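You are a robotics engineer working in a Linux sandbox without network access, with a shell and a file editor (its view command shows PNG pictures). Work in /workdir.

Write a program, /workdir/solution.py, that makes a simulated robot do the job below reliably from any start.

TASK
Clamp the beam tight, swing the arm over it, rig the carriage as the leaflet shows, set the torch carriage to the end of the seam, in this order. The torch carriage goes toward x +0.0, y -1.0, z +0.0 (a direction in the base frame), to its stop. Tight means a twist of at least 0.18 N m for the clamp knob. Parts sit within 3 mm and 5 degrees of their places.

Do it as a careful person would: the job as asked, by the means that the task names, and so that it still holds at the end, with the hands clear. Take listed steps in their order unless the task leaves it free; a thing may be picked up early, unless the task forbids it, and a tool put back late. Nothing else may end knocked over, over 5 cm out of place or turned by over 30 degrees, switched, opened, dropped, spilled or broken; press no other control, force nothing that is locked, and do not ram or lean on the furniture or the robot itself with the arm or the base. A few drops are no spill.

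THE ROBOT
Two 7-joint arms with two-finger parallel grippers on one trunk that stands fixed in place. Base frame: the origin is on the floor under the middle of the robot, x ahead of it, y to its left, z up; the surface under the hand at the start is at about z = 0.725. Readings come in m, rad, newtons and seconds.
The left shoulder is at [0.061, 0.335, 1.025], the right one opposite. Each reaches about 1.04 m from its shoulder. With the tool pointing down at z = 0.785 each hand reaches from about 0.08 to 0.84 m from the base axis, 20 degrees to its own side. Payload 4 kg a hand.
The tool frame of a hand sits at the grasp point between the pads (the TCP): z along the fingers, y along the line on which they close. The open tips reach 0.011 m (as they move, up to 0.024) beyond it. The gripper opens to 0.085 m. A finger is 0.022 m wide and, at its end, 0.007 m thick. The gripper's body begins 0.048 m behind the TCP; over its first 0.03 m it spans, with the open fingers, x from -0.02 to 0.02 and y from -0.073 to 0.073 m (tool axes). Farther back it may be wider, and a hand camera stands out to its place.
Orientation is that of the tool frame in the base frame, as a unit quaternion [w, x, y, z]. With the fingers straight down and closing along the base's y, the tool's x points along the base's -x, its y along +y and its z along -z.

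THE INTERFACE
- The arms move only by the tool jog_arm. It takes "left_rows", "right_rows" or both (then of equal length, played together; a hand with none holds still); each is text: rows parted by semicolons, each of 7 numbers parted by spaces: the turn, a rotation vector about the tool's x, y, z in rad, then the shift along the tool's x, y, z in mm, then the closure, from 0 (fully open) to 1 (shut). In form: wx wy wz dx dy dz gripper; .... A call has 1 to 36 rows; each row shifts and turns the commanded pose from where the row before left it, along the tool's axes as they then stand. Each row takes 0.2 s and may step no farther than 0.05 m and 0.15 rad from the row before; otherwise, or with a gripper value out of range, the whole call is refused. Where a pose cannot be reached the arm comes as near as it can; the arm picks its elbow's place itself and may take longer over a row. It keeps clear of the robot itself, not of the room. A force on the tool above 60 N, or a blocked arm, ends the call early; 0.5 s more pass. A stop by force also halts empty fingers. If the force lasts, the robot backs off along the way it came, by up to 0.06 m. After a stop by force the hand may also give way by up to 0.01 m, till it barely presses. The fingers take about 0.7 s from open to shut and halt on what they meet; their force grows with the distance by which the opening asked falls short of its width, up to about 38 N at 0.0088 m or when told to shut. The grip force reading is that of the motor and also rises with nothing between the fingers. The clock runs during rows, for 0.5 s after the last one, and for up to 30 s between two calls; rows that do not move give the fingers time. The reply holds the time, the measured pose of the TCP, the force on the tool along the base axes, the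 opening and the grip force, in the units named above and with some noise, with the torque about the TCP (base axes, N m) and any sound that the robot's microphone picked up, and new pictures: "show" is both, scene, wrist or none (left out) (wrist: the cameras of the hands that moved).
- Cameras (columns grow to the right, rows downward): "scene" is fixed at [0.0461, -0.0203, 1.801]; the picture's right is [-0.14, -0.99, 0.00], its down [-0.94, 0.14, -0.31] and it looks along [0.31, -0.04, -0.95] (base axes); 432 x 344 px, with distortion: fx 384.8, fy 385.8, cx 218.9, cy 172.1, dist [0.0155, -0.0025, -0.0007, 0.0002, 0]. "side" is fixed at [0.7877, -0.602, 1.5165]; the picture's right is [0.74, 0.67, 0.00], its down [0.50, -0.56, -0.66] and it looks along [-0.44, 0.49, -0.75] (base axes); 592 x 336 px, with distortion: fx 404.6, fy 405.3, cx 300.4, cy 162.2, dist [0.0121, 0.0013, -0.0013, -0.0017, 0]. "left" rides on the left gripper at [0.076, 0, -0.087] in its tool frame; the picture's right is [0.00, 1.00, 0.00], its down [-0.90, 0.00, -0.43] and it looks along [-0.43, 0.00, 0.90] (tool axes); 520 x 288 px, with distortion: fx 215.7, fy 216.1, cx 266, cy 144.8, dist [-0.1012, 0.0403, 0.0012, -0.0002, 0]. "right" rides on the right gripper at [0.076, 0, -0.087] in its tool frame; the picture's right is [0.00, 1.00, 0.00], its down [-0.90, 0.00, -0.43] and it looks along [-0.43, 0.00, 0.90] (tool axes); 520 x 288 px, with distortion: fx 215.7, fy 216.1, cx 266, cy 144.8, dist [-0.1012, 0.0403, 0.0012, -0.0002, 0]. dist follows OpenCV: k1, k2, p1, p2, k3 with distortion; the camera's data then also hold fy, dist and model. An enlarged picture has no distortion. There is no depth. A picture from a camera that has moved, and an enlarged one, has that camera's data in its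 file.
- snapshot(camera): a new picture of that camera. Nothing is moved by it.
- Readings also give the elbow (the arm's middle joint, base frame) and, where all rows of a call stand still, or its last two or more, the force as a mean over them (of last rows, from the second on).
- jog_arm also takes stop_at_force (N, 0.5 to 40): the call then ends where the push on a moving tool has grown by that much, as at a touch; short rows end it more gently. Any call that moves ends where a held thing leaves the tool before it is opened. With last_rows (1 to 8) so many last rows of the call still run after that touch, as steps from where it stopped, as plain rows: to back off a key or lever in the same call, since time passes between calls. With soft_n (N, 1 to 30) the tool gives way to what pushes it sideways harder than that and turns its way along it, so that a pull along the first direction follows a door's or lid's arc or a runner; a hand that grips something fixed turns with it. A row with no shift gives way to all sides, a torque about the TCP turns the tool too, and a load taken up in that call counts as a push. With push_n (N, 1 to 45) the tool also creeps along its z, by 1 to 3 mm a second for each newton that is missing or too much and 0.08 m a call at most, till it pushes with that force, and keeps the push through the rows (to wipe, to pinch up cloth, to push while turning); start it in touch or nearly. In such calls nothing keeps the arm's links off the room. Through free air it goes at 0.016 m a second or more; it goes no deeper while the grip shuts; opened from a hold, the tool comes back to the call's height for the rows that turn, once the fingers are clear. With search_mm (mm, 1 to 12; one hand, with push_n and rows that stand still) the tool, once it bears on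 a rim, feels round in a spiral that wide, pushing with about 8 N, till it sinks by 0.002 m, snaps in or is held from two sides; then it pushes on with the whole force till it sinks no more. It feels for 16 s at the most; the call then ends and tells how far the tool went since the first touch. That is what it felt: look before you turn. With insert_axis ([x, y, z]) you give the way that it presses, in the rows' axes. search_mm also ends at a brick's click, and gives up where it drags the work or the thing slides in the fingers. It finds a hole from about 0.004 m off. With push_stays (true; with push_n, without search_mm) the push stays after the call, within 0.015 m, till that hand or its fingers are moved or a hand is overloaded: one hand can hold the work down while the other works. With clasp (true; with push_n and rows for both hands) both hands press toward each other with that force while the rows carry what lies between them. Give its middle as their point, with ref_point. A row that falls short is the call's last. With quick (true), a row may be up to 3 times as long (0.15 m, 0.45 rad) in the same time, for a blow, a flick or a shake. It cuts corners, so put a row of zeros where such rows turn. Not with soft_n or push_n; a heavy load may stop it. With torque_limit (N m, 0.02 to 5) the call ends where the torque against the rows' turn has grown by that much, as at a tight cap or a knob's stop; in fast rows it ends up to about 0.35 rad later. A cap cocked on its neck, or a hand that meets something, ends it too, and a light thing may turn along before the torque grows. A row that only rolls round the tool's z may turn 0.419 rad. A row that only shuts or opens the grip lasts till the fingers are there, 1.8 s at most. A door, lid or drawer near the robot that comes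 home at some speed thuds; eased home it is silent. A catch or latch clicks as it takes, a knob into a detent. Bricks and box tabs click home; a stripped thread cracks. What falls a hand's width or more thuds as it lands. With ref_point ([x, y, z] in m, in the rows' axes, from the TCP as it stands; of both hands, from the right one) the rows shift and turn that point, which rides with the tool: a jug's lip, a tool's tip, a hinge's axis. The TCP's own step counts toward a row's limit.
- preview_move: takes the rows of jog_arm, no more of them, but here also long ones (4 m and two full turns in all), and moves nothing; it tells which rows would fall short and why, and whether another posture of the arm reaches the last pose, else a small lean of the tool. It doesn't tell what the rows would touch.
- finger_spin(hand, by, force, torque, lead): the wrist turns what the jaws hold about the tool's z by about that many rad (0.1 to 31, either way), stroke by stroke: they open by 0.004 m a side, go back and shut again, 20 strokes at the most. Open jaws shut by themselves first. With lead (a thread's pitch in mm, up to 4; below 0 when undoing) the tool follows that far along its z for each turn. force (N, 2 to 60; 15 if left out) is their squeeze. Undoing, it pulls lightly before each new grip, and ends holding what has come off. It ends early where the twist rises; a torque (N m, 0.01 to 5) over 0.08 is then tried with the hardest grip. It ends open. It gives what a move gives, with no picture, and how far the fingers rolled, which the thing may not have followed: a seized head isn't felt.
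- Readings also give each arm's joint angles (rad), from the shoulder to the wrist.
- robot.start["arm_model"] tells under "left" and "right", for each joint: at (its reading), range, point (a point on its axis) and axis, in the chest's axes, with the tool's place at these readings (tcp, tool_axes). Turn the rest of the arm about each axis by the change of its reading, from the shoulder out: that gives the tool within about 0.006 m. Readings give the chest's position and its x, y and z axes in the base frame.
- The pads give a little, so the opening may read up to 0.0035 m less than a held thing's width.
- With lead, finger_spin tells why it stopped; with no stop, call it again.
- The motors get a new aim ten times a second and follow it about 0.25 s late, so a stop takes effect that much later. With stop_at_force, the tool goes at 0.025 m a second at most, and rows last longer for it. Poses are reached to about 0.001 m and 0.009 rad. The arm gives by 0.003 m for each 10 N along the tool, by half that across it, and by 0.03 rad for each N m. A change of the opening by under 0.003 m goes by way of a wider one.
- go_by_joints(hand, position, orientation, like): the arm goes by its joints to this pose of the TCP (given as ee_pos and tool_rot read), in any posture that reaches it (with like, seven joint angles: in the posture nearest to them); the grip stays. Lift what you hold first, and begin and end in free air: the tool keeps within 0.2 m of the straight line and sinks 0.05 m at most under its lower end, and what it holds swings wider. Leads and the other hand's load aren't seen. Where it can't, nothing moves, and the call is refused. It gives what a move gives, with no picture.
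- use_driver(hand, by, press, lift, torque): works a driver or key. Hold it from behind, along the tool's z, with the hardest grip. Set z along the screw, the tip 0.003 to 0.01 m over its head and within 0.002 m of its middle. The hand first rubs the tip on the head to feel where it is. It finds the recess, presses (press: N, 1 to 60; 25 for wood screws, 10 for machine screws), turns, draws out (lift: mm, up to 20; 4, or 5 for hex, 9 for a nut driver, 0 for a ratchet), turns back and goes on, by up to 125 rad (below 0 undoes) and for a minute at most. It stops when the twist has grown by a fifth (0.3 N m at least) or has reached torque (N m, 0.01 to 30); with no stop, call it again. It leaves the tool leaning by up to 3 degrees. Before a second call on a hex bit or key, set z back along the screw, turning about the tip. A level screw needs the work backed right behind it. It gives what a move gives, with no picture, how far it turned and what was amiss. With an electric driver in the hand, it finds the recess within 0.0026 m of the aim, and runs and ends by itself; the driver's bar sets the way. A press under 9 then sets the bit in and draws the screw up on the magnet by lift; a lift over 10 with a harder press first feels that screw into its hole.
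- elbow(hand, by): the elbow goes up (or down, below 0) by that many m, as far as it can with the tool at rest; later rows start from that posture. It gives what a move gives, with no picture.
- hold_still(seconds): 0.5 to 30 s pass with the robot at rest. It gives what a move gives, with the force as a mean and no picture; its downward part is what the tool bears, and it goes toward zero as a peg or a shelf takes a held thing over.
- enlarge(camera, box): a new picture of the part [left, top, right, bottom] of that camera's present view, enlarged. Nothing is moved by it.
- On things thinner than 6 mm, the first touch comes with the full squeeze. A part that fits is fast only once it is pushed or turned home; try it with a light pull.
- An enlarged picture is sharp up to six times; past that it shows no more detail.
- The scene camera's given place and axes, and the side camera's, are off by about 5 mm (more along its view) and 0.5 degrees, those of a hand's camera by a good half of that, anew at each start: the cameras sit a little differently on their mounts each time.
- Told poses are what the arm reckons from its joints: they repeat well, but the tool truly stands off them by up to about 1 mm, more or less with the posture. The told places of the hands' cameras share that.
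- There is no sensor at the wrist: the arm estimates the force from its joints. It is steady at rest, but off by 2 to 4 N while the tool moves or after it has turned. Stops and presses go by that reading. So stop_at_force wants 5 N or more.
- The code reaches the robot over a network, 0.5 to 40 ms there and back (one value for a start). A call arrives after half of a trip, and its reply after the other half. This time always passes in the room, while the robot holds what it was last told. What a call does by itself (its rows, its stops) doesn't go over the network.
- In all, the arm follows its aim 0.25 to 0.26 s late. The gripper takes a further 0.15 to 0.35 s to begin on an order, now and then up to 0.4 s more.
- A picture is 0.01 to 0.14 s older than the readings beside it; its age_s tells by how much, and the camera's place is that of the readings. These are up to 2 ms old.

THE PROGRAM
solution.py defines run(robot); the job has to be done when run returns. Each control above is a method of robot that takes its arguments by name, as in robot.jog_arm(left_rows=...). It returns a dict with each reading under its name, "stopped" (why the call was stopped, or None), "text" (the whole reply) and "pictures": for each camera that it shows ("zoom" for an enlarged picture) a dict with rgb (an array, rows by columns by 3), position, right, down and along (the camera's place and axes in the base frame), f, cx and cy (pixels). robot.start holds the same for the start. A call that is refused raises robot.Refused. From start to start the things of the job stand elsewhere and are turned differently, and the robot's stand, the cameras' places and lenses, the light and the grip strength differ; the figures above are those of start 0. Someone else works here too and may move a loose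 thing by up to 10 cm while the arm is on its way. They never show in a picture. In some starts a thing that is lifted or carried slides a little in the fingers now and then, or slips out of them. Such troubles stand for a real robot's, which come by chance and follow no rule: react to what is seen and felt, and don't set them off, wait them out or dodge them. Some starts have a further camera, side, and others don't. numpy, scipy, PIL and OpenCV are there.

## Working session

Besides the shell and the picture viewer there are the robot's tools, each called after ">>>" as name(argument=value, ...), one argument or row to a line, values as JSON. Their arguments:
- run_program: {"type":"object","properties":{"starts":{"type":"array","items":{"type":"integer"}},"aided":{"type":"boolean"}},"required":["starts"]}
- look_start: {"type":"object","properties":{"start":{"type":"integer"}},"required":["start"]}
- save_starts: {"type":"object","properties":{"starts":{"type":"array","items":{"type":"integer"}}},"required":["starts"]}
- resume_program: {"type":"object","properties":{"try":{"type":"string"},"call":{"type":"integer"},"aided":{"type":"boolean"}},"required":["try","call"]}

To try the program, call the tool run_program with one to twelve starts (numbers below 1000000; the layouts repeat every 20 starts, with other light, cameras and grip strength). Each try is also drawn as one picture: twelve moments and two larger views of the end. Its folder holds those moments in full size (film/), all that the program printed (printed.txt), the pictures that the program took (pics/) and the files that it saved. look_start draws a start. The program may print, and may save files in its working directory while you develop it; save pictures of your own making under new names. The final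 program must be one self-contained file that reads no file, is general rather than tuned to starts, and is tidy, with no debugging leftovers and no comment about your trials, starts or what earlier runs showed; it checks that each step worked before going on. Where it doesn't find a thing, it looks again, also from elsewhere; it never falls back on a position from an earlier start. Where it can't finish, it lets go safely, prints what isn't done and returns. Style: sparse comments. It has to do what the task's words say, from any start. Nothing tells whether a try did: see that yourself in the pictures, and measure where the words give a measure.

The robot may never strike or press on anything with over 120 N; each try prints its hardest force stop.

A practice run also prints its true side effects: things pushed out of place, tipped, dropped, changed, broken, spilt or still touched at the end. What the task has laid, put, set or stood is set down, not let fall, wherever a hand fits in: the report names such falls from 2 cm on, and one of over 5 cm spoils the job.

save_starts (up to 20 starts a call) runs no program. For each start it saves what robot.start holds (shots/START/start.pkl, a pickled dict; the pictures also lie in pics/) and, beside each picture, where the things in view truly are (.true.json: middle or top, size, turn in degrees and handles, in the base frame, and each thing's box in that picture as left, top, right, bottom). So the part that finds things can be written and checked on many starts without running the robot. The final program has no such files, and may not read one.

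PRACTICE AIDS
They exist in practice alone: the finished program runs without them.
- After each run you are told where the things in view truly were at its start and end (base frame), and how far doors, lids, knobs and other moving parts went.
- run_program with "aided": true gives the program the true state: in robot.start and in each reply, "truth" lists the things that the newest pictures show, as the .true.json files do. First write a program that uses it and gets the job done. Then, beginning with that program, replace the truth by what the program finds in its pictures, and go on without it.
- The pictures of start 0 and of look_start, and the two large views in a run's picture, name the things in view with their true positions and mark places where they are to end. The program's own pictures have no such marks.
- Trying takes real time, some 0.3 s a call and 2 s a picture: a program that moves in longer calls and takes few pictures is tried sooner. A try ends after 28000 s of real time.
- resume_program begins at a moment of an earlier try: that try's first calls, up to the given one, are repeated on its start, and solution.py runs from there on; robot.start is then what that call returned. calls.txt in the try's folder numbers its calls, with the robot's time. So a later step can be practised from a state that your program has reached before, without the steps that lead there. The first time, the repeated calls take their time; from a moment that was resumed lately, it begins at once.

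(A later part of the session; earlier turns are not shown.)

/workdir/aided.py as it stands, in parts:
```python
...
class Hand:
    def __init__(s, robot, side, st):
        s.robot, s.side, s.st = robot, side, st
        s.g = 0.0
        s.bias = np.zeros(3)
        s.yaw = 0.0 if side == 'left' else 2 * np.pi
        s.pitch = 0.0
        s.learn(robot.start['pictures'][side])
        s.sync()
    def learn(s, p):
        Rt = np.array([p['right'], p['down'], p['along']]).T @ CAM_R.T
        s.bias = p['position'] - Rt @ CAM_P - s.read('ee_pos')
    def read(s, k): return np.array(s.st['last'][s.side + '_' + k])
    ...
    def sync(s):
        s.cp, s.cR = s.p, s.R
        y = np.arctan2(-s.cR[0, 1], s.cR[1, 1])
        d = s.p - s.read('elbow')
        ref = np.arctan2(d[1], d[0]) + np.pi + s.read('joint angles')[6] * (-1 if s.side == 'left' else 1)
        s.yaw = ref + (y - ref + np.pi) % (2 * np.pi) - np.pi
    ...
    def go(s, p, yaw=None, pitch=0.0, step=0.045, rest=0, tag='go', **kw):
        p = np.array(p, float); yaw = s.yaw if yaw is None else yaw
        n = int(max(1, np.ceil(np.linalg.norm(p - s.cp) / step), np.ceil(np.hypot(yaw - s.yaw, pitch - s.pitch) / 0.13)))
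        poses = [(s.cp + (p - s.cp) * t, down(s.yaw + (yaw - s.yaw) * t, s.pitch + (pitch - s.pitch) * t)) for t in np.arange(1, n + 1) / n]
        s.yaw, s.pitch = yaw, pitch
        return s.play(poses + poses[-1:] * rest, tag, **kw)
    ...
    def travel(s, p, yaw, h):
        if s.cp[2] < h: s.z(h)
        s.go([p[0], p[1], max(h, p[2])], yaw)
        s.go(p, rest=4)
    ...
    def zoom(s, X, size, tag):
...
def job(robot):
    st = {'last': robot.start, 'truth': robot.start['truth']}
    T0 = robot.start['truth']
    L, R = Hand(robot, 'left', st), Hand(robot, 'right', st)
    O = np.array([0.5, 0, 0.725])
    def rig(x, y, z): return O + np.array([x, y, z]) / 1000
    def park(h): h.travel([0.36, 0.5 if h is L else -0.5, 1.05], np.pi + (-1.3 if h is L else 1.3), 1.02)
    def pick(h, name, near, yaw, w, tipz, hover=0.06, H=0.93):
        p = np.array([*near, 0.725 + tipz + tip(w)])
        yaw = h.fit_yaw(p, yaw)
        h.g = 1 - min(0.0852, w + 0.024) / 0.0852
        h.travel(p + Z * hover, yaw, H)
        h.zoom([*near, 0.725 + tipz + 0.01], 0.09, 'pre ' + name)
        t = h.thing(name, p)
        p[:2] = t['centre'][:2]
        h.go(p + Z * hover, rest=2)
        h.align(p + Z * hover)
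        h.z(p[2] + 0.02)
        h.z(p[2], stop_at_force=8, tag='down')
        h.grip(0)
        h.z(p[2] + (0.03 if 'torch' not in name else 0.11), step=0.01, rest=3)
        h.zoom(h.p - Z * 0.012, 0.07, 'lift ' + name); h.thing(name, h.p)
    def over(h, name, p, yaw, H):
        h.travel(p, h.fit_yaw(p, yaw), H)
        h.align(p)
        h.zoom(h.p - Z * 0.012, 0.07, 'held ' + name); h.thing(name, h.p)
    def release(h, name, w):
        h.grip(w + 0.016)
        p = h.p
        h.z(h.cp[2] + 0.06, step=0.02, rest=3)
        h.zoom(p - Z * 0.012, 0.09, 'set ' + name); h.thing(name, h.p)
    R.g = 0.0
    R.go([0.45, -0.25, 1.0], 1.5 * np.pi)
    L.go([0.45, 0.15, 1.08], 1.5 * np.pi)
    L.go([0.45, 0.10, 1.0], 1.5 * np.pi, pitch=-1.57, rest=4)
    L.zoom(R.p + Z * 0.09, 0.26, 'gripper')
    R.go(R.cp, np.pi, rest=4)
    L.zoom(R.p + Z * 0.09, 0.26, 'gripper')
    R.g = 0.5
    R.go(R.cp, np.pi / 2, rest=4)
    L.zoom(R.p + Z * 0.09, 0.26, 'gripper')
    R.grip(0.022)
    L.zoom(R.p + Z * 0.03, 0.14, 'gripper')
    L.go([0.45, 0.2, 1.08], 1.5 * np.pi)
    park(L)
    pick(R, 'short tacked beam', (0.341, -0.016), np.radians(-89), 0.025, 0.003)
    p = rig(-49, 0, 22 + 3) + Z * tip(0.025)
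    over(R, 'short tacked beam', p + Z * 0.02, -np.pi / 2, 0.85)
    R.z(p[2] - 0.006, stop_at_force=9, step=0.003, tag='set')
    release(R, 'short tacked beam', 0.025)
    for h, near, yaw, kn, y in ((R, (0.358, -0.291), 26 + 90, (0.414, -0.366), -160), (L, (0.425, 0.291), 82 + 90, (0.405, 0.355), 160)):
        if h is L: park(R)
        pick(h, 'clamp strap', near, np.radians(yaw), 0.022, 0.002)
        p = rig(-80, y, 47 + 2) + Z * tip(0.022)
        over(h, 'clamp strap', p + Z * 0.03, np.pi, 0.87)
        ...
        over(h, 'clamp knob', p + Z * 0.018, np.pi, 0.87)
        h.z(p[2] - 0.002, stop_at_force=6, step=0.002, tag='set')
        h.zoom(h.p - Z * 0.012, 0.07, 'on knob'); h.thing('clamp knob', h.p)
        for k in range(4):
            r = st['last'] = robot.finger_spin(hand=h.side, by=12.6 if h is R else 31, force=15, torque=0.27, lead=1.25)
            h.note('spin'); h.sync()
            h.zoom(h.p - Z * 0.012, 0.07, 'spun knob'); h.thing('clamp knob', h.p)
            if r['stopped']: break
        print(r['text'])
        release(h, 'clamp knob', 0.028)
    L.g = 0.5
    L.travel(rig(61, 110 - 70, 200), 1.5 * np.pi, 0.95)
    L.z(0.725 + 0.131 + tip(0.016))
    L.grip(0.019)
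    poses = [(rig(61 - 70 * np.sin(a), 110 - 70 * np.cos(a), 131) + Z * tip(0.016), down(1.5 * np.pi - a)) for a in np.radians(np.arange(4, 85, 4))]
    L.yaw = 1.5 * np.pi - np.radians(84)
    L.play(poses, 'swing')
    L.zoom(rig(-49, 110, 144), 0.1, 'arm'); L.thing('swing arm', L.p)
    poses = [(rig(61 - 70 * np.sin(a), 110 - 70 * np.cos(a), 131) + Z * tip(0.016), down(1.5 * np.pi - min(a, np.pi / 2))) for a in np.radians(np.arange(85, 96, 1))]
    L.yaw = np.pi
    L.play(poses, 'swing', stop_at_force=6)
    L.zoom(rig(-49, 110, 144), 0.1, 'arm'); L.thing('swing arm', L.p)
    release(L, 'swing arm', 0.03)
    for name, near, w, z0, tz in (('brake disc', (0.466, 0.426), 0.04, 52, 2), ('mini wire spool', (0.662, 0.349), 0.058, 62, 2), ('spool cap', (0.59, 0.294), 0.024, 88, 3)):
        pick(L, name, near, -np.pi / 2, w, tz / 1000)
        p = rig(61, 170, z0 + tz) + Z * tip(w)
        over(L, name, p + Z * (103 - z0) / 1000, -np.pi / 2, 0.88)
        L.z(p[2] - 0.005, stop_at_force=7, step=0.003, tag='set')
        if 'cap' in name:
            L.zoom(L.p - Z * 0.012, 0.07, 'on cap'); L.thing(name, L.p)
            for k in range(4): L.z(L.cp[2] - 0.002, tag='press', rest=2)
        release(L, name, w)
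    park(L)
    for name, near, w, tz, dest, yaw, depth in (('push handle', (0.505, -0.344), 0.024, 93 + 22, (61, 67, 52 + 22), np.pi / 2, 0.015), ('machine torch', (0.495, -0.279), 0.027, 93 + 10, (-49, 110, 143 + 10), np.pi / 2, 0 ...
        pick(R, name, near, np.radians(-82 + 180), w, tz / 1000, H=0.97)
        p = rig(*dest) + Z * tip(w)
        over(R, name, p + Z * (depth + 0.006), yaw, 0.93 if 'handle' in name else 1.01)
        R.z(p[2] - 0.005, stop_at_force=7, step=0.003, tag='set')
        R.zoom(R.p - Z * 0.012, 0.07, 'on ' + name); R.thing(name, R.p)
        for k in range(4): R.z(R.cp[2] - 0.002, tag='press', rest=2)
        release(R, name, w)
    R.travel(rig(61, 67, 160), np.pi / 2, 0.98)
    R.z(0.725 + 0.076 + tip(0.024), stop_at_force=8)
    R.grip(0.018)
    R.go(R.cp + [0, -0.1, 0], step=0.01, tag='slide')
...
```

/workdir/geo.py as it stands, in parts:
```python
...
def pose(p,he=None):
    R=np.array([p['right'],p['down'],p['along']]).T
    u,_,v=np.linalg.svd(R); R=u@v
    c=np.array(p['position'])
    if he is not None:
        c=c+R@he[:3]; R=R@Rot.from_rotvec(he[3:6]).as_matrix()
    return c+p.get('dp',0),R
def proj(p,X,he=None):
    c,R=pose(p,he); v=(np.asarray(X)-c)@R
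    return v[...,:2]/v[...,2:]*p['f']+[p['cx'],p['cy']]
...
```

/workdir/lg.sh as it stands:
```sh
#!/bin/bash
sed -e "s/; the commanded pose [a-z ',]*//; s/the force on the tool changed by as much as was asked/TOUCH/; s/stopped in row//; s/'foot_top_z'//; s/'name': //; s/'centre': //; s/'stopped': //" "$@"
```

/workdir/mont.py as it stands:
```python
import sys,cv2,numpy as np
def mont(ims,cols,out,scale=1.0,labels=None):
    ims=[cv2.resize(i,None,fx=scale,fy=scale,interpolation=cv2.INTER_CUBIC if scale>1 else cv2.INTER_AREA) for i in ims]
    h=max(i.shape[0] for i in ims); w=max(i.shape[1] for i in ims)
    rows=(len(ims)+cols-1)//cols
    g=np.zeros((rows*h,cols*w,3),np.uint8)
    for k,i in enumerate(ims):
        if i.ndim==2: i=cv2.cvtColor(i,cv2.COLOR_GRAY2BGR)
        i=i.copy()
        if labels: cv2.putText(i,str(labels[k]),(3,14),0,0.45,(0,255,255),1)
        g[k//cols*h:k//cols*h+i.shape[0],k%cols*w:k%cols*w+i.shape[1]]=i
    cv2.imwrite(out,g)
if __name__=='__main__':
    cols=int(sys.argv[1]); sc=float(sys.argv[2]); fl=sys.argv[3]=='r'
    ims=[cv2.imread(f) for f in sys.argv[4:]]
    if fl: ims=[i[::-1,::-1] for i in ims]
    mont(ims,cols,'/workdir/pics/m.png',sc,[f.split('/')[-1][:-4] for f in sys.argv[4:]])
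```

```bash
cd /workdir; cat runs/007_start26/pics/000_right.json; echo; python3 -c "
from geo import *
L=pickle.load(open('runs/007_start26/log.pkl','rb'))
CAM_R = np.array([[0, 1, 0], [-0.903, 0, -0.4297], [-0.4297, 0, 0.903]]).T
for p in L:
    c,R=pose(p); Rt=R@CAM_R.T
    print(p['side'],p['tag'],np.round(p['p'],5),np.round((c-Rt@[0.0763,0,-0.087]-p['p'])*1000,2),np.round(Rot.from_matrix(Rt@p['R'].T).as_rotvec()*1000,1))
mont([p['rgb'][:,:,::-1] for p in L],4,'pics/m.png',0.9,[p['tag'] for p in L])
"
```

```text
{"position": [0.3806, -0.2941, 1.1073], "right": [-0.0014, 1.0, -0.0004], "down": [0.9024, 0.0014, 0.4309], "along": [0.4309, 0.0003, -0.9024], "f": 215.7, "cx": 266.0, "cy": 144.8, "fy": 216.1, "dist": [-0.1012, 0.0403, 0.0012, -0.0002, 0], "model": "radial", "age_s": 0.033}
left gripper [0.45001 0.09944 1.00071] [ 0.49 -0.09  0.22] [ 1.  -0.5  2.3]
left gripper [0.45001 0.09944 1.00081] [ 0.48 -0.1   0.21] [ 1.1 -0.5  0.2]
left gripper [0.45001 0.09954 1.00081] [ 0.49 -0.2   0.21] [0.1 0.5 1.3]
left gripper [0.45001 0.09944 1.00081] [ 0.48 -0.1   0.21] [0.1 0.5 1.2]
right pre short tacked beam [ 0.34032 -0.01642  0.8114 ] [0.52 0.37 0.05] [-1.9 -1.8  0.2]
right lift short tacked beam [ 0.34122 -0.01582  0.7825 ] [0.11 0.04 0.17] [-0.8  0.2  0.7]
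right held short tacked beam [4.5122e-01 3.8000e-04 7.9410e-01] [ 0.1   0.19 -0.  ] [-1.2 -0.4  0.4]
right set short tacked beam [4.5132e-01 1.8000e-04 8.3330e-01] [-0.    0.14  0.14] [-1.8  0.1  2.5]
right pre clamp strap [ 0.35842 -0.29112  0.8098 ] [0.02 0.31 0.01] [0.3 0.7 2. ]
right lift clamp strap [ 0.35762 -0.29112  0.7816 ] [0.19 0.41 0.02] [0.3 1.2 1.7]
right held clamp strap [ 0.42022 -0.16012  0.8278 ] [-0.1   0.03  0.19] [-0.7  0.6  1.4]
right set clamp strap [ 0.42062 -0.15982  0.8827 ] [-0.14  0.24 -0.02] [-0.3 -0.3  1.3]
right pre clamp knob [ 0.41382 -0.36582  0.813  ] [0.2  0.69 0.09] [-1.7 -0.9  1.2]
right lift clamp knob [ 0.41422 -0.36592  0.7817 ] [-0.    0.16  0.3 ] [ 0.3 -1.   0.9]
right held clamp knob [ 0.42032 -0.16002  0.8283 ] [-0.08  0.23  0.3 ] [-0.7 -0.7 -0. ]
right on knob [ 0.42062 -0.15972  0.8235 ] [0.19 0.14 0.03] [-0.6 -0.4 -0. ]
right spun knob [ 0.41992 -0.15922  0.8206 ] [-0.06  0.11  0.31] [-1.2  0.1  2.2]
right set clamp knob [ 0.41962 -0.15952  0.8803 ] [-0.22  0.07  0.04] [0.7 1.7 2.8]
left pre clamp strap [0.42361 0.29154 0.81041] [ 0.43  0.1  -0.02] [-0.5  0.7  0.8]
left lift clamp strap [0.42451 0.29114 0.78131] [ 0.07  0.2  -0.17] [-0.4  1.4  0.9]
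left held clamp strap [0.41911 0.16034 0.82871] [ 0.05 -0.02  0.1 ] [-2.2  0.8  0.7]
left set clamp strap [0.41911 0.16024 0.85851] [ 0.27  0.39 -0.14] [-0.3  0.4  1.6]
left pre clamp knob [0.40371 0.35524 0.81191] [-0.04  0.25 -0.29] [-3.2  0.6  2.5]
```

>>> save_starts(
  starts=[26],
)

```text
shots/26: start.pkl, pics/000_scene.true.json, pics/000_right.true.json, pics/000_left.true.json, pics/000_side.true.json
```

View /workdir/pics/m.png

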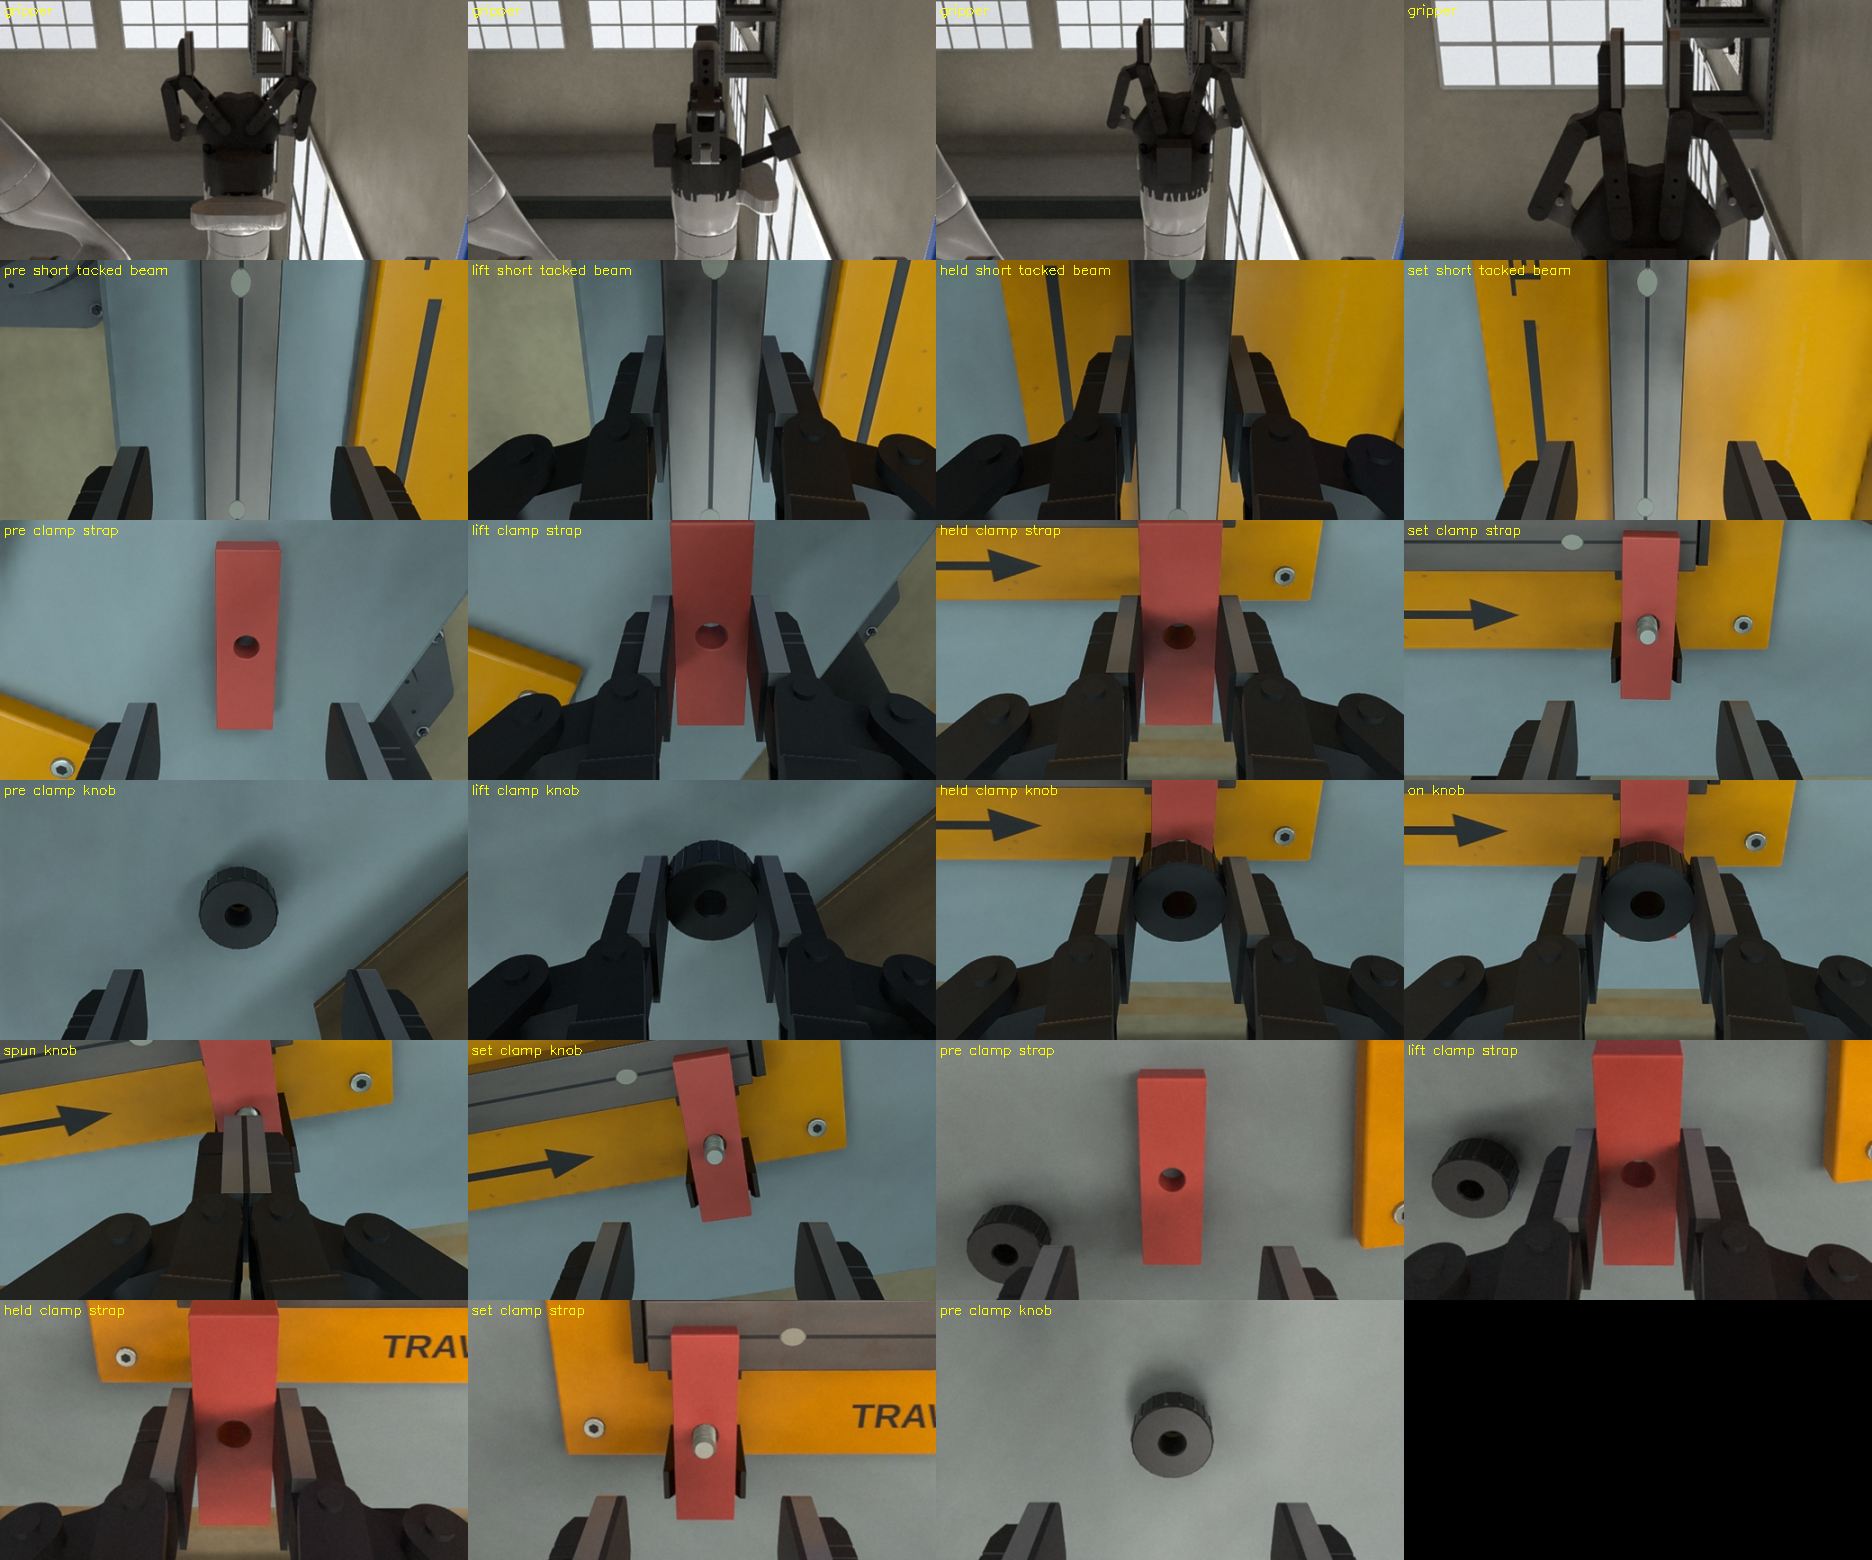

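```bash
cd /workdir; python3 -c "
from geo import *
L=pickle.load(open('runs/007_start26/log.pkl','rb'))
CAM_R = np.array([[0, 1, 0], [-0.903, 0, -0.4297], [-0.4297, 0, 0.903]]).T
for s in (6,26):
    d=pickle.load(open(f'shots/{s}/start.pkl','rb'))
    for side in ('left','right'):
        p=d['pictures'][side];c,R=pose(p); Rt=R@CAM_R.T
        print(s,side,np.round((c-Rt@[0.0763,0,-0.087]-d[side+'_ee_pos'])*1000,2))
ims=[]
for p in L[:4]:
    x,z=np.meshgrid(np.arange(-110,111,0.5),np.arange(220,-30,-0.5))
    X=np.stack([0.45+x/1000,-0.2505+0*x,0.9995+z/1000],-1)
    uv=proj(p,X).astype(np.float32)
    im=cv2.remap(p['rgb'],uv[...,0],uv[...,1],cv2.INTER_CUBIC)[:,:,::-1]
    im=np.ascontiguousarray((255*(im/255.)**0.55).astype(np.uint8))
    for k in range(-100,101,20):
        cv2.line(im,(220+2*k,0),(220+2*k,500),(0,160,0),1); cv2.putText(im,str(k),(208+2*k,495),0,0.35,(0,0,255))
    for k in range(-20,221,20):
        cv2.line(im,(0,440-2*k),(440,440-2*k),(0,160,0),1); cv2.putText(im,str(k),(0,438-2*k),0,0.35,(0,0,255))
    ims.append(im)
mont(ims,4,'pics/m.png')
"
```

```text
6 left [ 0.2  -0.39 -0.49]
6 right [-0.65  0.51 -0.06]
26 left [0.11 0.54 0.01]
26 right [-0.68 -1.13  0.  ]
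```

View /workdir/pics/m.png

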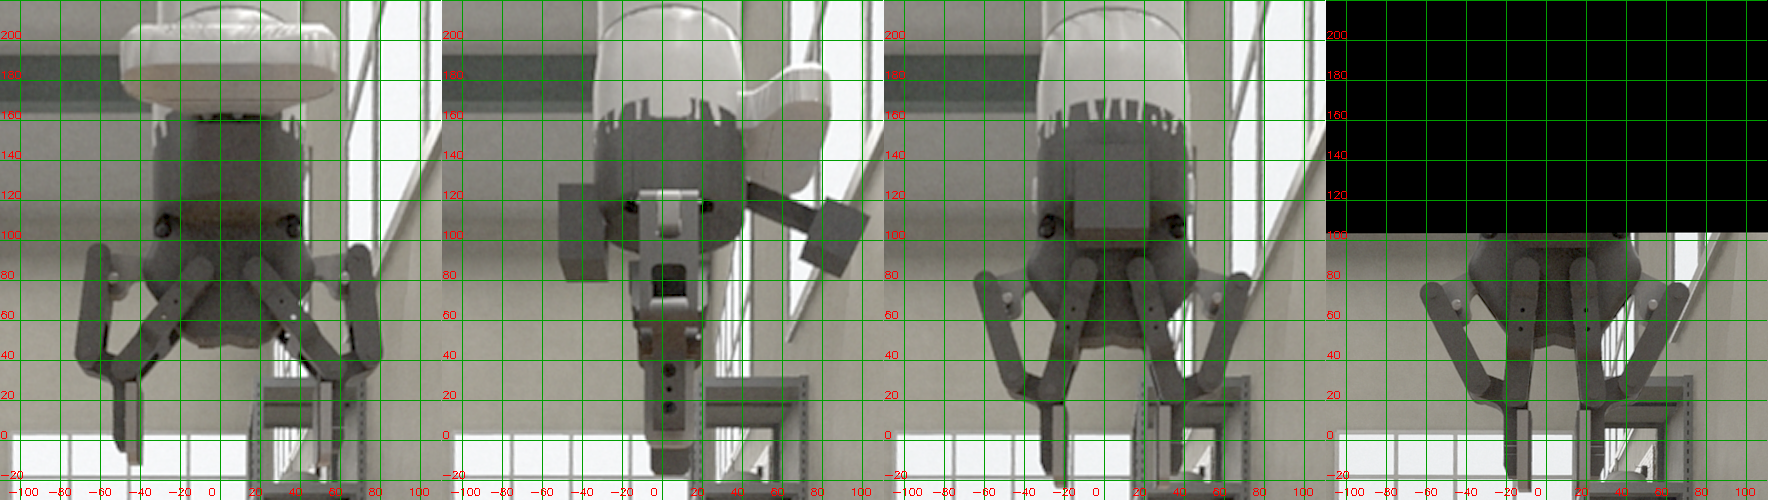

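```bash
cd /workdir; python3 - <<'E'
s=open('aided.py').read()
a=s.index("    R.g = 0.0\n"); b=s.index("    park(L)\n    pick(R, 'short")
s=s[:a]+"    R.bias += [0.0016, 0.0012, 0]; R.sync()\n"+s[b:]
s=s.replace("        p[:2] = t['centre'][:2]\n","        if t: p[:2] = t['centre'][:2]\n")
s=s.replace("        print(r['text'])\n","")
s=s.replace("(0.466, 0.426), 0.04, 52, 2)","(0.466, 0.426), 0.04, 52, 3)").replace("0.058, 62, 2)","0.058, 62, 2)")
s=s.replace("h.z(p[2] + (0.03 if 'torch' not in name else 0.11)","h.z(p[2] + (0.03 if 'torch' not in name else 0.10)")
s=s.replace("        over(R, name, p + Z * (depth","""        R.travel([0.42, -0.1, 1.02], np.pi, 1.02)
        L.go([0.42, 0.25, 1.05], 1.5 * np.pi)
        L.go([0.42, 0.12, 0.93], 1.5 * np.pi, pitch=-1.3, rest=4)
        L.zoom(R.p - Z * 0.045, 0.17, 'side ' + name)
        L.go([0.42, 0.3, 1.05], 1.5 * np.pi)
        over(R, name, p + Z * (depth""")
open('aided.py','w').write(s)
E
cp aided.py solution.py
```

```text
(no output)
```

>>> run_program(
  starts=[26],
  aided=true,
)

```text
start 26: the program crashed; ended at 607 s after 190 calls; force stops 0; side effects: none; picture: runs/009_start26/film.png
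truly, at the start (base frame, m): short tacked beam middle [0.341, -0.016, 0.737], turned -89.0 degrees; clamp strap middle [0.425, 0.291, 0.731], turned 82.0 degrees; clamp strap middle [0.358, -0.291, 0.731], turned 26.0 degrees; brake disc middle [0.466, 0.426, 0.73], turned -80.0 degrees; mini wire spool middle [0.662, 0.349, 0.738], turned 42.0 degrees; clamp knob middle [0.405, 0.355, 0.733], turned -42.0 degrees; clamp knob middle [0.414, -0.366, 0.733], turned 152.0 degrees; machine torch middle [0.495, -0.279, 0.798], turned -82.0 degrees; push handle middle [0.504, -0.344, 0.835], turned -82.0 degrees; spool cap middle [0.59, 0.294, 0.733], turned 19.0 degrees; torch carriage middle [0.561, 0.125, 0.767], slid to 0.0 (shut 0.0, open 0.22); torch block middle [0.499, -0.309, 0.771], turned -82.0 degrees; swing arm middle [0.561, 0.065, 0.861], turned to 0.0 degrees (shut 0.0, open 90.0); seam rig leaflet middle [0.732, -0.042, 0.858], turned -90.0 degrees
truly, at the end (base frame, m): short tacked beam middle [0.451, 0.0, 0.759], turned -90.0 degrees; clamp strap middle [0.421, 0.16, 0.778], turned 90.0 degrees; clamp strap middle [0.419, -0.16, 0.778], turned 90.0 degrees; brake disc middle [0.561, 0.17, 0.782], turned -80.0 degrees; mini wire spool middle [0.561, 0.171, 0.8], turned 42.0 degrees; clamp knob middle [0.42, 0.16, 0.792], turned -162.0 degrees; clamp knob middle [0.42, -0.16, 0.792], turned -9.0 degrees; machine torch middle [0.495, -0.279, 0.798], turned -82.0 degrees; push handle middle [0.504, -0.344, 0.835], turned -82.0 degrees; spool cap middle [0.566, 0.191, 0.821], turned 16.0 degrees; torch carriage middle [0.561, 0.125, 0.767], slid to 0.0 (shut 0.0, open 0.22); swing arm middle [0.516, 0.11, 0.861], turned to 90.0 degrees (shut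 0.0, open 90.0); seam rig leaflet middle [0.732, -0.042, 0.858], turned -90.0 degrees; torch block middle [0.499, -0.309, 0.771], turned -82.0 degrees
truly, parts that move: torch carriage slides from 0 (shut) to 220 (open) mm: 0 at the start, 0 to 0 on the way, 0 at the end; swing arm turns from 0 (shut) to 90 (open) degrees: 0 at the start, 0 to 90 on the way, 90 at the end
0.3  0.5 -1.1] w 0.0476 0.0 j7 -1.464 
   truth {'name': 'spool cap', 'centre': [0.59, 0.294, 0.733], 'yaw': 19.0, 'tilt': 0, 'foot_top_z': [0.725, 0.741]} [ 0.1 -0.4 78.5]
 597.7 l go        [590.3 293.9  86.6] e [ 0.3 -0.1 -0.6] [ 0. -0.  0.] F [ 0.5  0.7 -1.2] w 0.0476 0.0 j7 -1.464 
 598.5 l go        [590.6 294.2  47.3] e [0.6 0.2 0.1] [ 0. -3.  0.] F [ 1.4  0.6 -1.1] w 0.048 0.0 j7 -1.45 
 599.8 l down      [589.7 293.6  26.7] e [-0.3 -0.4 -0.5] [ 0. -0.  0.] F [-0.3 -0.7  0.3] w 0.0476 0.1 j7 -1.442 
 601.6 l grip      [589.9 293.7  26.9] e [-0.1 -0.3 -0.3] [ 0. -0.  0.] F [-0.3 -0.2  0.4] w 0.0236 30.3 j7 -1.442 
 603.5 l go        [589.7 294.   56.9] e [-0.3  0.  -0.3] [ 0. -0.  0.] F [-0.1 -0.7 -0.5] w 0.0236 29.8 j7 -1.45 
   truth {'name': 'spool cap', 'centre': [0.59, 0.295, 0.763], 'yaw': 19.0, 'tilt': 1, 'foot_top_z': [0.755, 0.771]} [ 1.   0.3 18.9]
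 604.6 l go        [590.6 294.1 155. ] e [0.6 0.1 0. ] [ 0. -3.  0.] F [-0.3 -0.3 -0.2] w 0.0236 30.2 j7 -1.496 
 606.6 l go        [560.7 169.5 154.9] e [-0.3 -0.5 -0.1] [ 0.  0. -0.] F [-0.4 -0.7  0.4] w 0.0 22.4 j7 -1.735 {'stopped': 'stopped in row 3 (left hand): the held thing left the tool; the commanded pose is now the measured one'}
Traceback (most recent call last):
  File "solution.py", line 97, in run
    try: job(robot)
         ~~~^^^^^^^
  File "solution.py", line 172, in job
    over(L, name, p + Z * (103 - z0) / 1000, -np.pi / 2, 0.88)
    ~~~~^^^^^^^^^^^^^^^^^^^^^^^^^^^^^^^^^^^^^^^^^^^^^^^^^^^^^^
  File "solution.py", line 123, in over
    h.travel(p, h.fit_yaw(p, yaw), H)
    ~~~~~~~~^^^^^^^^^^^^^^^^^^^^^^^^^
  File "solution.py", line 74, in travel
    s.go([p[0], p[1], max(h, p[2])], yaw)
    ~~~~^^^^^^^^^^^^^^^^^^^^^^^^^^^^^^^^^
  File "solution.py", line 61, in go
    return s.play(poses + poses[-1:] * rest, tag, **kw)
           ~~~~~~^^^^^^^^^^^^^^^^^^^^^^^^^^^^^^^^^^^^^^
  File "solution.py", line 53, in play
    if r['stopped'] and ('left the tool' in r['stopped'] or 'limit' in r['stopped']): raise RuntimeError(r['stopped'])
                                                                                      ^^^^^^^^^^^^^^^^^^^^^^^^^^^^^^^^
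RuntimeError: stopped in row 3 (left hand): the held thing left the tool; the commanded pose is now the measured one
```

```bash
cd /workdir; ./lg.sh runs/00[89]_start26/printed.txt | grep -v -E " (go|align|down) |^(left|right|chest)" | cut -c1-260 | tail -n +14 | head -120
```

```text
   truth {'clamp strap', [0.419, -0.16, 0.778], 'yaw': 90.0, 'tilt': 0, : [0.772, 0.784]} [-0.7 -0.4 82. ]
   truth {'clamp knob', [0.414, -0.366, 0.733], 'yaw': 152.0, 'tilt': 0, : [0.725, 0.742]} [-0.2 -0.5 78.8]
  69.4 r grip      [ 414.3 -365.6   26.7] e [ 0.3  0.4 -0.2] [-3. -1.  4.] F [-0.2 -2.  -0.9] w 0.0272 29.6 j7 1.457 
   truth {'clamp knob', [0.413, -0.366, 0.764], 'yaw': 153.0, 'tilt': 1, : [0.755, 0.773]} [ 0.9 -1.  18.1]
   truth {'clamp knob', [0.419, -0.16, 0.811], 'yaw': 15.0, 'tilt': 0, : [0.802, 0.82]} [-0.5  0.  17.8]
  83.7 r set       [ 420.2 -159.7   93.1] e [0.2 0.3 9.2] [ 0. -2.  8.] F [-0.1 -1.6  1.5] w 0.0268 29.7 j7 -0.782 {" 9 (right hand): TOUCH"}
   truth {'clamp knob', [0.42, -0.16, 0.8], 'yaw': 15.0, 'tilt': 0, : [0.791, 0.808]} [-0.3  0.3 18.1]
 133.5 r spin      [ 421.  -159.7   91.3] e [ 0.8  0.  -1.8] [   3.    0. 3098.] F [-4.2  0.3 -1.1] w 0.0413 0.1 j7 -2.889 {'fingers rolled': 12.601, 'strokes': 5}
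   truth {'clamp knob', [0.42, -0.16, 0.797], 'yaw': 13.0, 'tilt': 0, : [0.789, 0.806]} [ 0.9 -0.3 19.3]
 192.7 r spin      [ 421.3 -160.    89.3] e [ 0.3 -0.3 -2. ] [ 10.  -2. -38.] F [-3.4 -1.3 -2.4] w 0.0413 0.0 j7 -2.883 {'fingers rolled': 12.601, 'strokes': 5}
   truth {'clamp knob', [0.42, -0.16, 0.795], 'yaw': 11.0, 'tilt': 0, : [0.786, 0.803]} [ 1.3 -0.3 19.3]
 252.0 r spin      [ 420.4 -159.4   88.2] e [-0.9  0.6 -1.1] [-12.  -9. -30.] F [-3.2  1.  -1.7] w 0.0413 0.1 j7 -2.911 {'fingers rolled': 12.601, 'strokes': 5}
   truth {'clamp knob', [0.42, -0.16, 0.792], 'yaw': 9.0, 'tilt': 0, : [0.784, 0.801]} [ 0.5 -0.6 21.2]
 274.1 r spin      [ 420.5 -159.5   88.6] e [ 0.1 -0.1  0.4] [ -19.    3. 2833.] F [-1.  -0.3 -0.5] w 0.0413 0.0 j7 -0.712 {'the twist at the wrist rose to the torque asked for', 'fingers rolled': 0.035, 'strokes': 2}
   truth {'clamp knob', [0.42, -0.16, 0.792], 'yaw': -9.0, 'tilt': 0, : [0.784, 0.801]} [-0.4  0.7 21.6]
 275.4 r grip      [ 420.5 -159.5   88.6] e [0. 0. 0.] [0. 0. 0.] F [-1.1 -0.3 -0.7] w 0.0444 0.1 j7 -0.712 
   truth {'clamp knob', [0.42, -0.16, 0.792], 'yaw': -9.0, 'tilt': 0, : [0.784, 0.801]} [ 0.1  0.4 81.5]
   truth {'clamp strap', [0.425, 0.291, 0.731], 'yaw': 82.0, 'tilt': 0, : [0.725, 0.737]} [ 0.6 -1.  80.3]
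 296.2 l grip      [424.6 291.1  25.9] e [-0.4  0.1 -0.4] [-6.  4. -0.] F [ 0.6 -0.8  0.5] w 0.022 29.3 j7 0.19 
   truth {'clamp strap', [0.425, 0.29, 0.762], 'yaw': 82.0, 'tilt': 0, : [0.756, 0.768]} [ 0.1  0.6 19.3]
   truth {'clamp strap', [0.421, 0.16, 0.809], 'yaw': 90.0, 'tilt': 0, : [0.803, 0.815]} [ 0.8 -0.2 19.8]
 305.0 l set       [420.4 160.   72.7] e [0.4 0.  4.4] [-2.  4.  2.] F [0.5 0.9 0.4] w 0.022 29.5 j7 -0.288 {" 12 (left hand): TOUCH"}
 306.1 l grip      [420.4 159.9  72.7] e [ 0.  -0.1  0. ] [0. 0. 0.] F [0.3 0.3 0.4] w 0.0384 0.0 j7 -0.288 
   truth {'clamp strap', [0.421, 0.16, 0.778], 'yaw': 90.0, 'tilt': 0, : [0.772, 0.784]} [ 1.3 -0.3 79.8]
   truth {'clamp knob', [0.405, 0.355, 0.733], 'yaw': -42.0, 'tilt': 0, : [0.725, 0.742]} [ 0.2  0.1 78.7]
 318.4 l grip      [404.7 354.6  26.6] e [-0.3 -0.4 -0.3] [-1. -1.  0.] F [ 0.6  0.2 -0.4] w 0.0272 29.5 j7 -0.887 
   truth {'clamp knob', [0.405, 0.355, 0.764], 'yaw': -42.0, 'tilt': 1, : [0.755, 0.773]} [-0.3  0.1 17.9]
   truth {'clamp knob', [0.421, 0.16, 0.811], 'yaw': -134.0, 'tilt': 1, : [0.803, 0.82]} [ 0.8  0.2 18.5]
 330.2 l set       [419.4 160.5  93. ] e [-0.6  0.5  9.1] [ 2. -0.  0.] F [-0.4  0.3 -0.6] w 0.0272 29.7 j7 -0.307 {" 7 (left hand): TOUCH"}
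   truth {'clamp knob', [0.42, 0.16, 0.8], 'yaw': -134.0, 'tilt': 0, : [0.791, 0.808]} [ 0.6  0.6 18. ]
 394.9 l spin      [419.8 160.9  90.7] e [ 0.4  0.4 -2.3] [   4.    5. 2085.] F [ 1.1 -8.9  0.6] w 0.0413 0.1 j7 2.876 {'fingers rolled': 16.755, 'strokes': 6}
   truth {'clamp knob', [0.42, 0.16, 0.797], 'yaw': -16.0, 'tilt': 0, : [0.788, 0.805]} [-0.9 -0.2 18.7]
 467.1 l spin      [419.7 160.2  88.1] e [-0.1 -0.7 -2.6] [ 15. -11.   4.] F [ 2.6 -9.   0.1] w 0.0413 0.0 j7 2.84 {'fingers rolled': 15.708, 'strokes': 6}
   truth {'clamp knob', [0.42, 0.16, 0.793], 'yaw': 165.0, 'tilt': 0, : [0.785, 0.802]} [-0.5 -0.1 20.1]
 507.1 l spin      [419.8 160.3  87.6] e [ 0.1  0.1 -0.5] [ -11.  -12. 1623.] F [ 1.4 -3.8  0.7] w 0.0413 0.1 j7 1.51 {'the twist at the wrist rose to the torque asked for', 'fingers rolled': 5.603, 'strokes': 4}
   truth {'clamp knob', [0.42, 0.16, 0.792], 'yaw': -162.0, 'tilt': 0, : [0.784, 0.801]} [ 0.1 -0.4 20.6]
 508.3 l grip      [419.8 160.3  87.6] e [0. 0. 0.] [0. 0. 0.] F [ 1.5 -3.8  0.4] w 0.0444 0.0 j7 1.51 
   truth {'clamp knob', [0.42, 0.16, 0.792], 'yaw': -162.0, 'tilt': 0, : [0.784, 0.801]} [-0.  -0.7 80.1]
 522.3 l grip      [561.   40.  154.9] e [ 0.   0.  -0.7] [ 0.  3. -3.] F [ 1.  -1.9  0.3] w 0.0192 0.2 j7 -1.99 
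 527.0 l swing     [492.1 103.8 155.3] e [ 0.7  1.2 -0.3] [-2. -2. -3.] F [ 0.6 -0.8 -0.5] w 0.0192 0.1 j7 -0.689 
   truth {'swing arm', [0.516, 0.105, 0.861], 'handles': [[0.501, 0.103, 0.861]], 'moves': 'turns', 'axis': [0.0, 0.0, -1.0], 'pivot': [0.561, 0.11, 0.85], 'now': 83.2, 'shut_open': [0.0, 90.0]} [23.8  1.2 19.4]
 530.1 l swing     [491.4 112.4 155.2] e [ 0.1 -3.7 -0.4] [-6. -4. -2.] F [-1.  -1.3  0.1] w 0.0196 0.9 j7 -0.583 {" 11 (left hand): TOUCH", 'heard': 'click'}
   truth {'swing arm', [0.516, 0.11, 0.861], 'handles': [[0.501, 0.11, 0.861]], 'moves': 'turns', 'axis': [0.0, 0.0, -1.0], 'pivot': [0.561, 0.11, 0.85], 'now': 90.0, 'shut_open': [0.0, 90.0]} [24.5  2.3 19.3]
 531.2 l grip      [491.6 112.9 155.1] e [ 0.2  0.5 -0.1] [8. 2. 0.] F [-0.7  0.8  1.5] w 0.0464 0.0 j7 -0.59 
   truth {'swing arm', [0.516, 0.11, 0.861], 'handles': [[0.501, 0.11, 0.861]], 'moves': 'turns', 'axis': [0.0, 0.0, -1.0], 'pivot': [0.561, 0.11, 0.85], 'now': 90.0, 'shut_open': [0.0, 90.0]} [25.   2.8 79.1]
   truth {'brake disc', [0.466, 0.426, 0.73], 'yaw': -80.0, 'tilt': 0, : [0.725, 0.735]} [-1.9  1.1 83.4]
 545.2 l grip      [466.  426.4  26.8] e [0.  0.4 1.2] [11.  6.  0.] F [-0.7 -0.7  0.1] w 0.0392 29.5 j7 -1.136 
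   truth {'brake disc', [0.466, 0.427, 0.759], 'yaw': -80.0, 'tilt': 0, : [0.754, 0.764]} [ 0.3  0.1 22. ]
   truth {'brake disc', [0.561, 0.17, 0.832], 'yaw': -80.0, 'tilt': 0, : [0.827, 0.837]} [ 0.2  0.2 22. ]
 558.4 l set       [560.6 170.3  78.7] e [-0.4  0.3  6.1] [ 7.  7. -0.] F [-1.5  0.4  0.3] w 0.0392 29.8 j7 -1.749 {" 19 (left hand): TOUCH"}
 559.5 l grip      [560.6 170.3  78.7] e [0. 0. 0.] [0. 0. 0.] F [-1.2  0.4 -0.5] w 0.0564 0.0 j7 -1.749 
   truth {'brake disc', [0.561, 0.17, 0.782], 'yaw': -80.0, 'tilt': 0, : [0.777, 0.787]} [-0.3  0.7 81.7]
   truth {'mini wire spool', [0.662, 0.349, 0.738], 'yaw': 42.0, 'tilt': 0, : [0.725, 0.751]} [-0.2 -0.4 68.4]
 574.3 l grip      [662.1 348.5  21.6] e [ 0.1 -0.5  0.3] [ 0. -3.  0.] F [-1.9 -0.3  2.5] w 0.0564 30.0 j7 -1.393 
   truth {'mini wire spool', [0.662, 0.349, 0.767], 'yaw': 42.0, 'tilt': 0, : [0.754, 0.78]} [ 0.5 -0.1  9. ]
   truth {'mini wire spool', [0.561, 0.171, 0.84], 'yaw': 42.0, 'tilt': 0, : [0.827, 0.853]} [ 0.5 -0.2  8.7]
 587.6 l set       [561.2 170.1  83.8] e [0.2 0.1 5.5] [ 0. -3. -0.] F [ 1.   0.  -2.5] w 0.0564 29.9 j7 -1.721 {" 16 (left hand): TOUCH"}
 588.7 l grip      [561.3 170.   84. ] e [ 0.1 -0.1  0.2] [-3.  0. -0.] F [ 0.5 -0.2 -0.3] w 0.0736 0.1 j7 -1.721 
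   truth {'mini wire spool', [0.561, 0.171, 0.8], 'yaw': 42.0, 'tilt': 0, : [0.787, 0.813]} [ 1.3 -0.1 68.8]
   truth {'spool cap', [0.59, 0.294, 0.733], 'yaw': 19.0, 'tilt': 0, : [0.725, 0.741]} [ 0.1 -0.4 78.5]
 601.6 l grip      [589.9 293.7  26.9] e [-0.1 -0.3 -0.3] [ 0. -0.  0.] F [-0.3 -0.2  0.4] w 0.0236 30.3 j7 -1.442 
   truth {'spool cap', [0.59, 0.295, 0.763], 'yaw': 19.0, 'tilt': 1, : [0.755, 0.771]} [ 1.   0.3 18.9]
Traceback (most recent call last):
  File "solution.py", line 97, in run
    try: job(robot)
         ~~~^^^^^^^
  File "solution.py", line 172, in job
    over(L, name, p + Z * (103 - z0) / 1000, -np.pi / 2, 0.88)
    ~~~~^^^^^^^^^^^^^^^^^^^^^^^^^^^^^^^^^^^^^^^^^^^^^^^^^^^^^^
  File "solution.py", line 123, in over
    h.travel(p, h.fit_yaw(p, yaw), H)
    ~~~~~~~~^^^^^^^^^^^^^^^^^^^^^^^^^
  File "solution.py", line 74, in travel
    s.go([p[0], p[1], max(h, p[2])], yaw)
    ~~~~^^^^^^^^^^^^^^^^^^^^^^^^^^^^^^^^^
  File "solution.py", line 61, in go
    return s.play(poses + poses[-1:] * rest, tag, **kw)
           ~~~~~~^^^^^^^^^^^^^^^^^^^^^^^^^^^^^^^^^^^^^^
  File "solution.py", line 53, in play
    if r['stopped'] and ('left the tool' in r['stopped'] or 'limit' in r['stopped']): raise RuntimeError(r['stopped'])
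                                                                                      ^^^^^^^^^^^^^^^^^^^^^^^^^^^^^^^^
RuntimeError:  3 (left hand): the held thing left the tool
```

```bash
cd /workdir; python3 - <<'E'
s=open('aided.py').read()
s=s.replace("        s.learn(robot.start['pictures'][side])\n","        s.bias = np.array([0.0007, 0.0006, 0] if side == 'left' else [0.0005, 0.0, 0])\n")
a=s.index("    R.bias += "); b=s.index("    for name, near, w, z0, tz in")
s=s[:a]+s[b:]
s=s.replace("(('brake disc', (0.466, 0.426), 0.04, 52, 3), ('mini wire spool', (0.662, 0.349), 0.058, 62, 2), ('spool cap', (0.59, 0.294), 0.024, 88, 3))","(('spool cap', (0.566, 0.191), 0.024, 88, 3),)")
s=s.replace("pick(L, name, near, -np.pi / 2, w, tz / 1000)","pick(L, name, near, -np.pi / 2, w, (88+tz) / 1000)")
s=s.replace("robot.start['truth']","robot.start.get('truth', [])")
open('solution.py','w').write(s)
E
```

```text
(no output)
```

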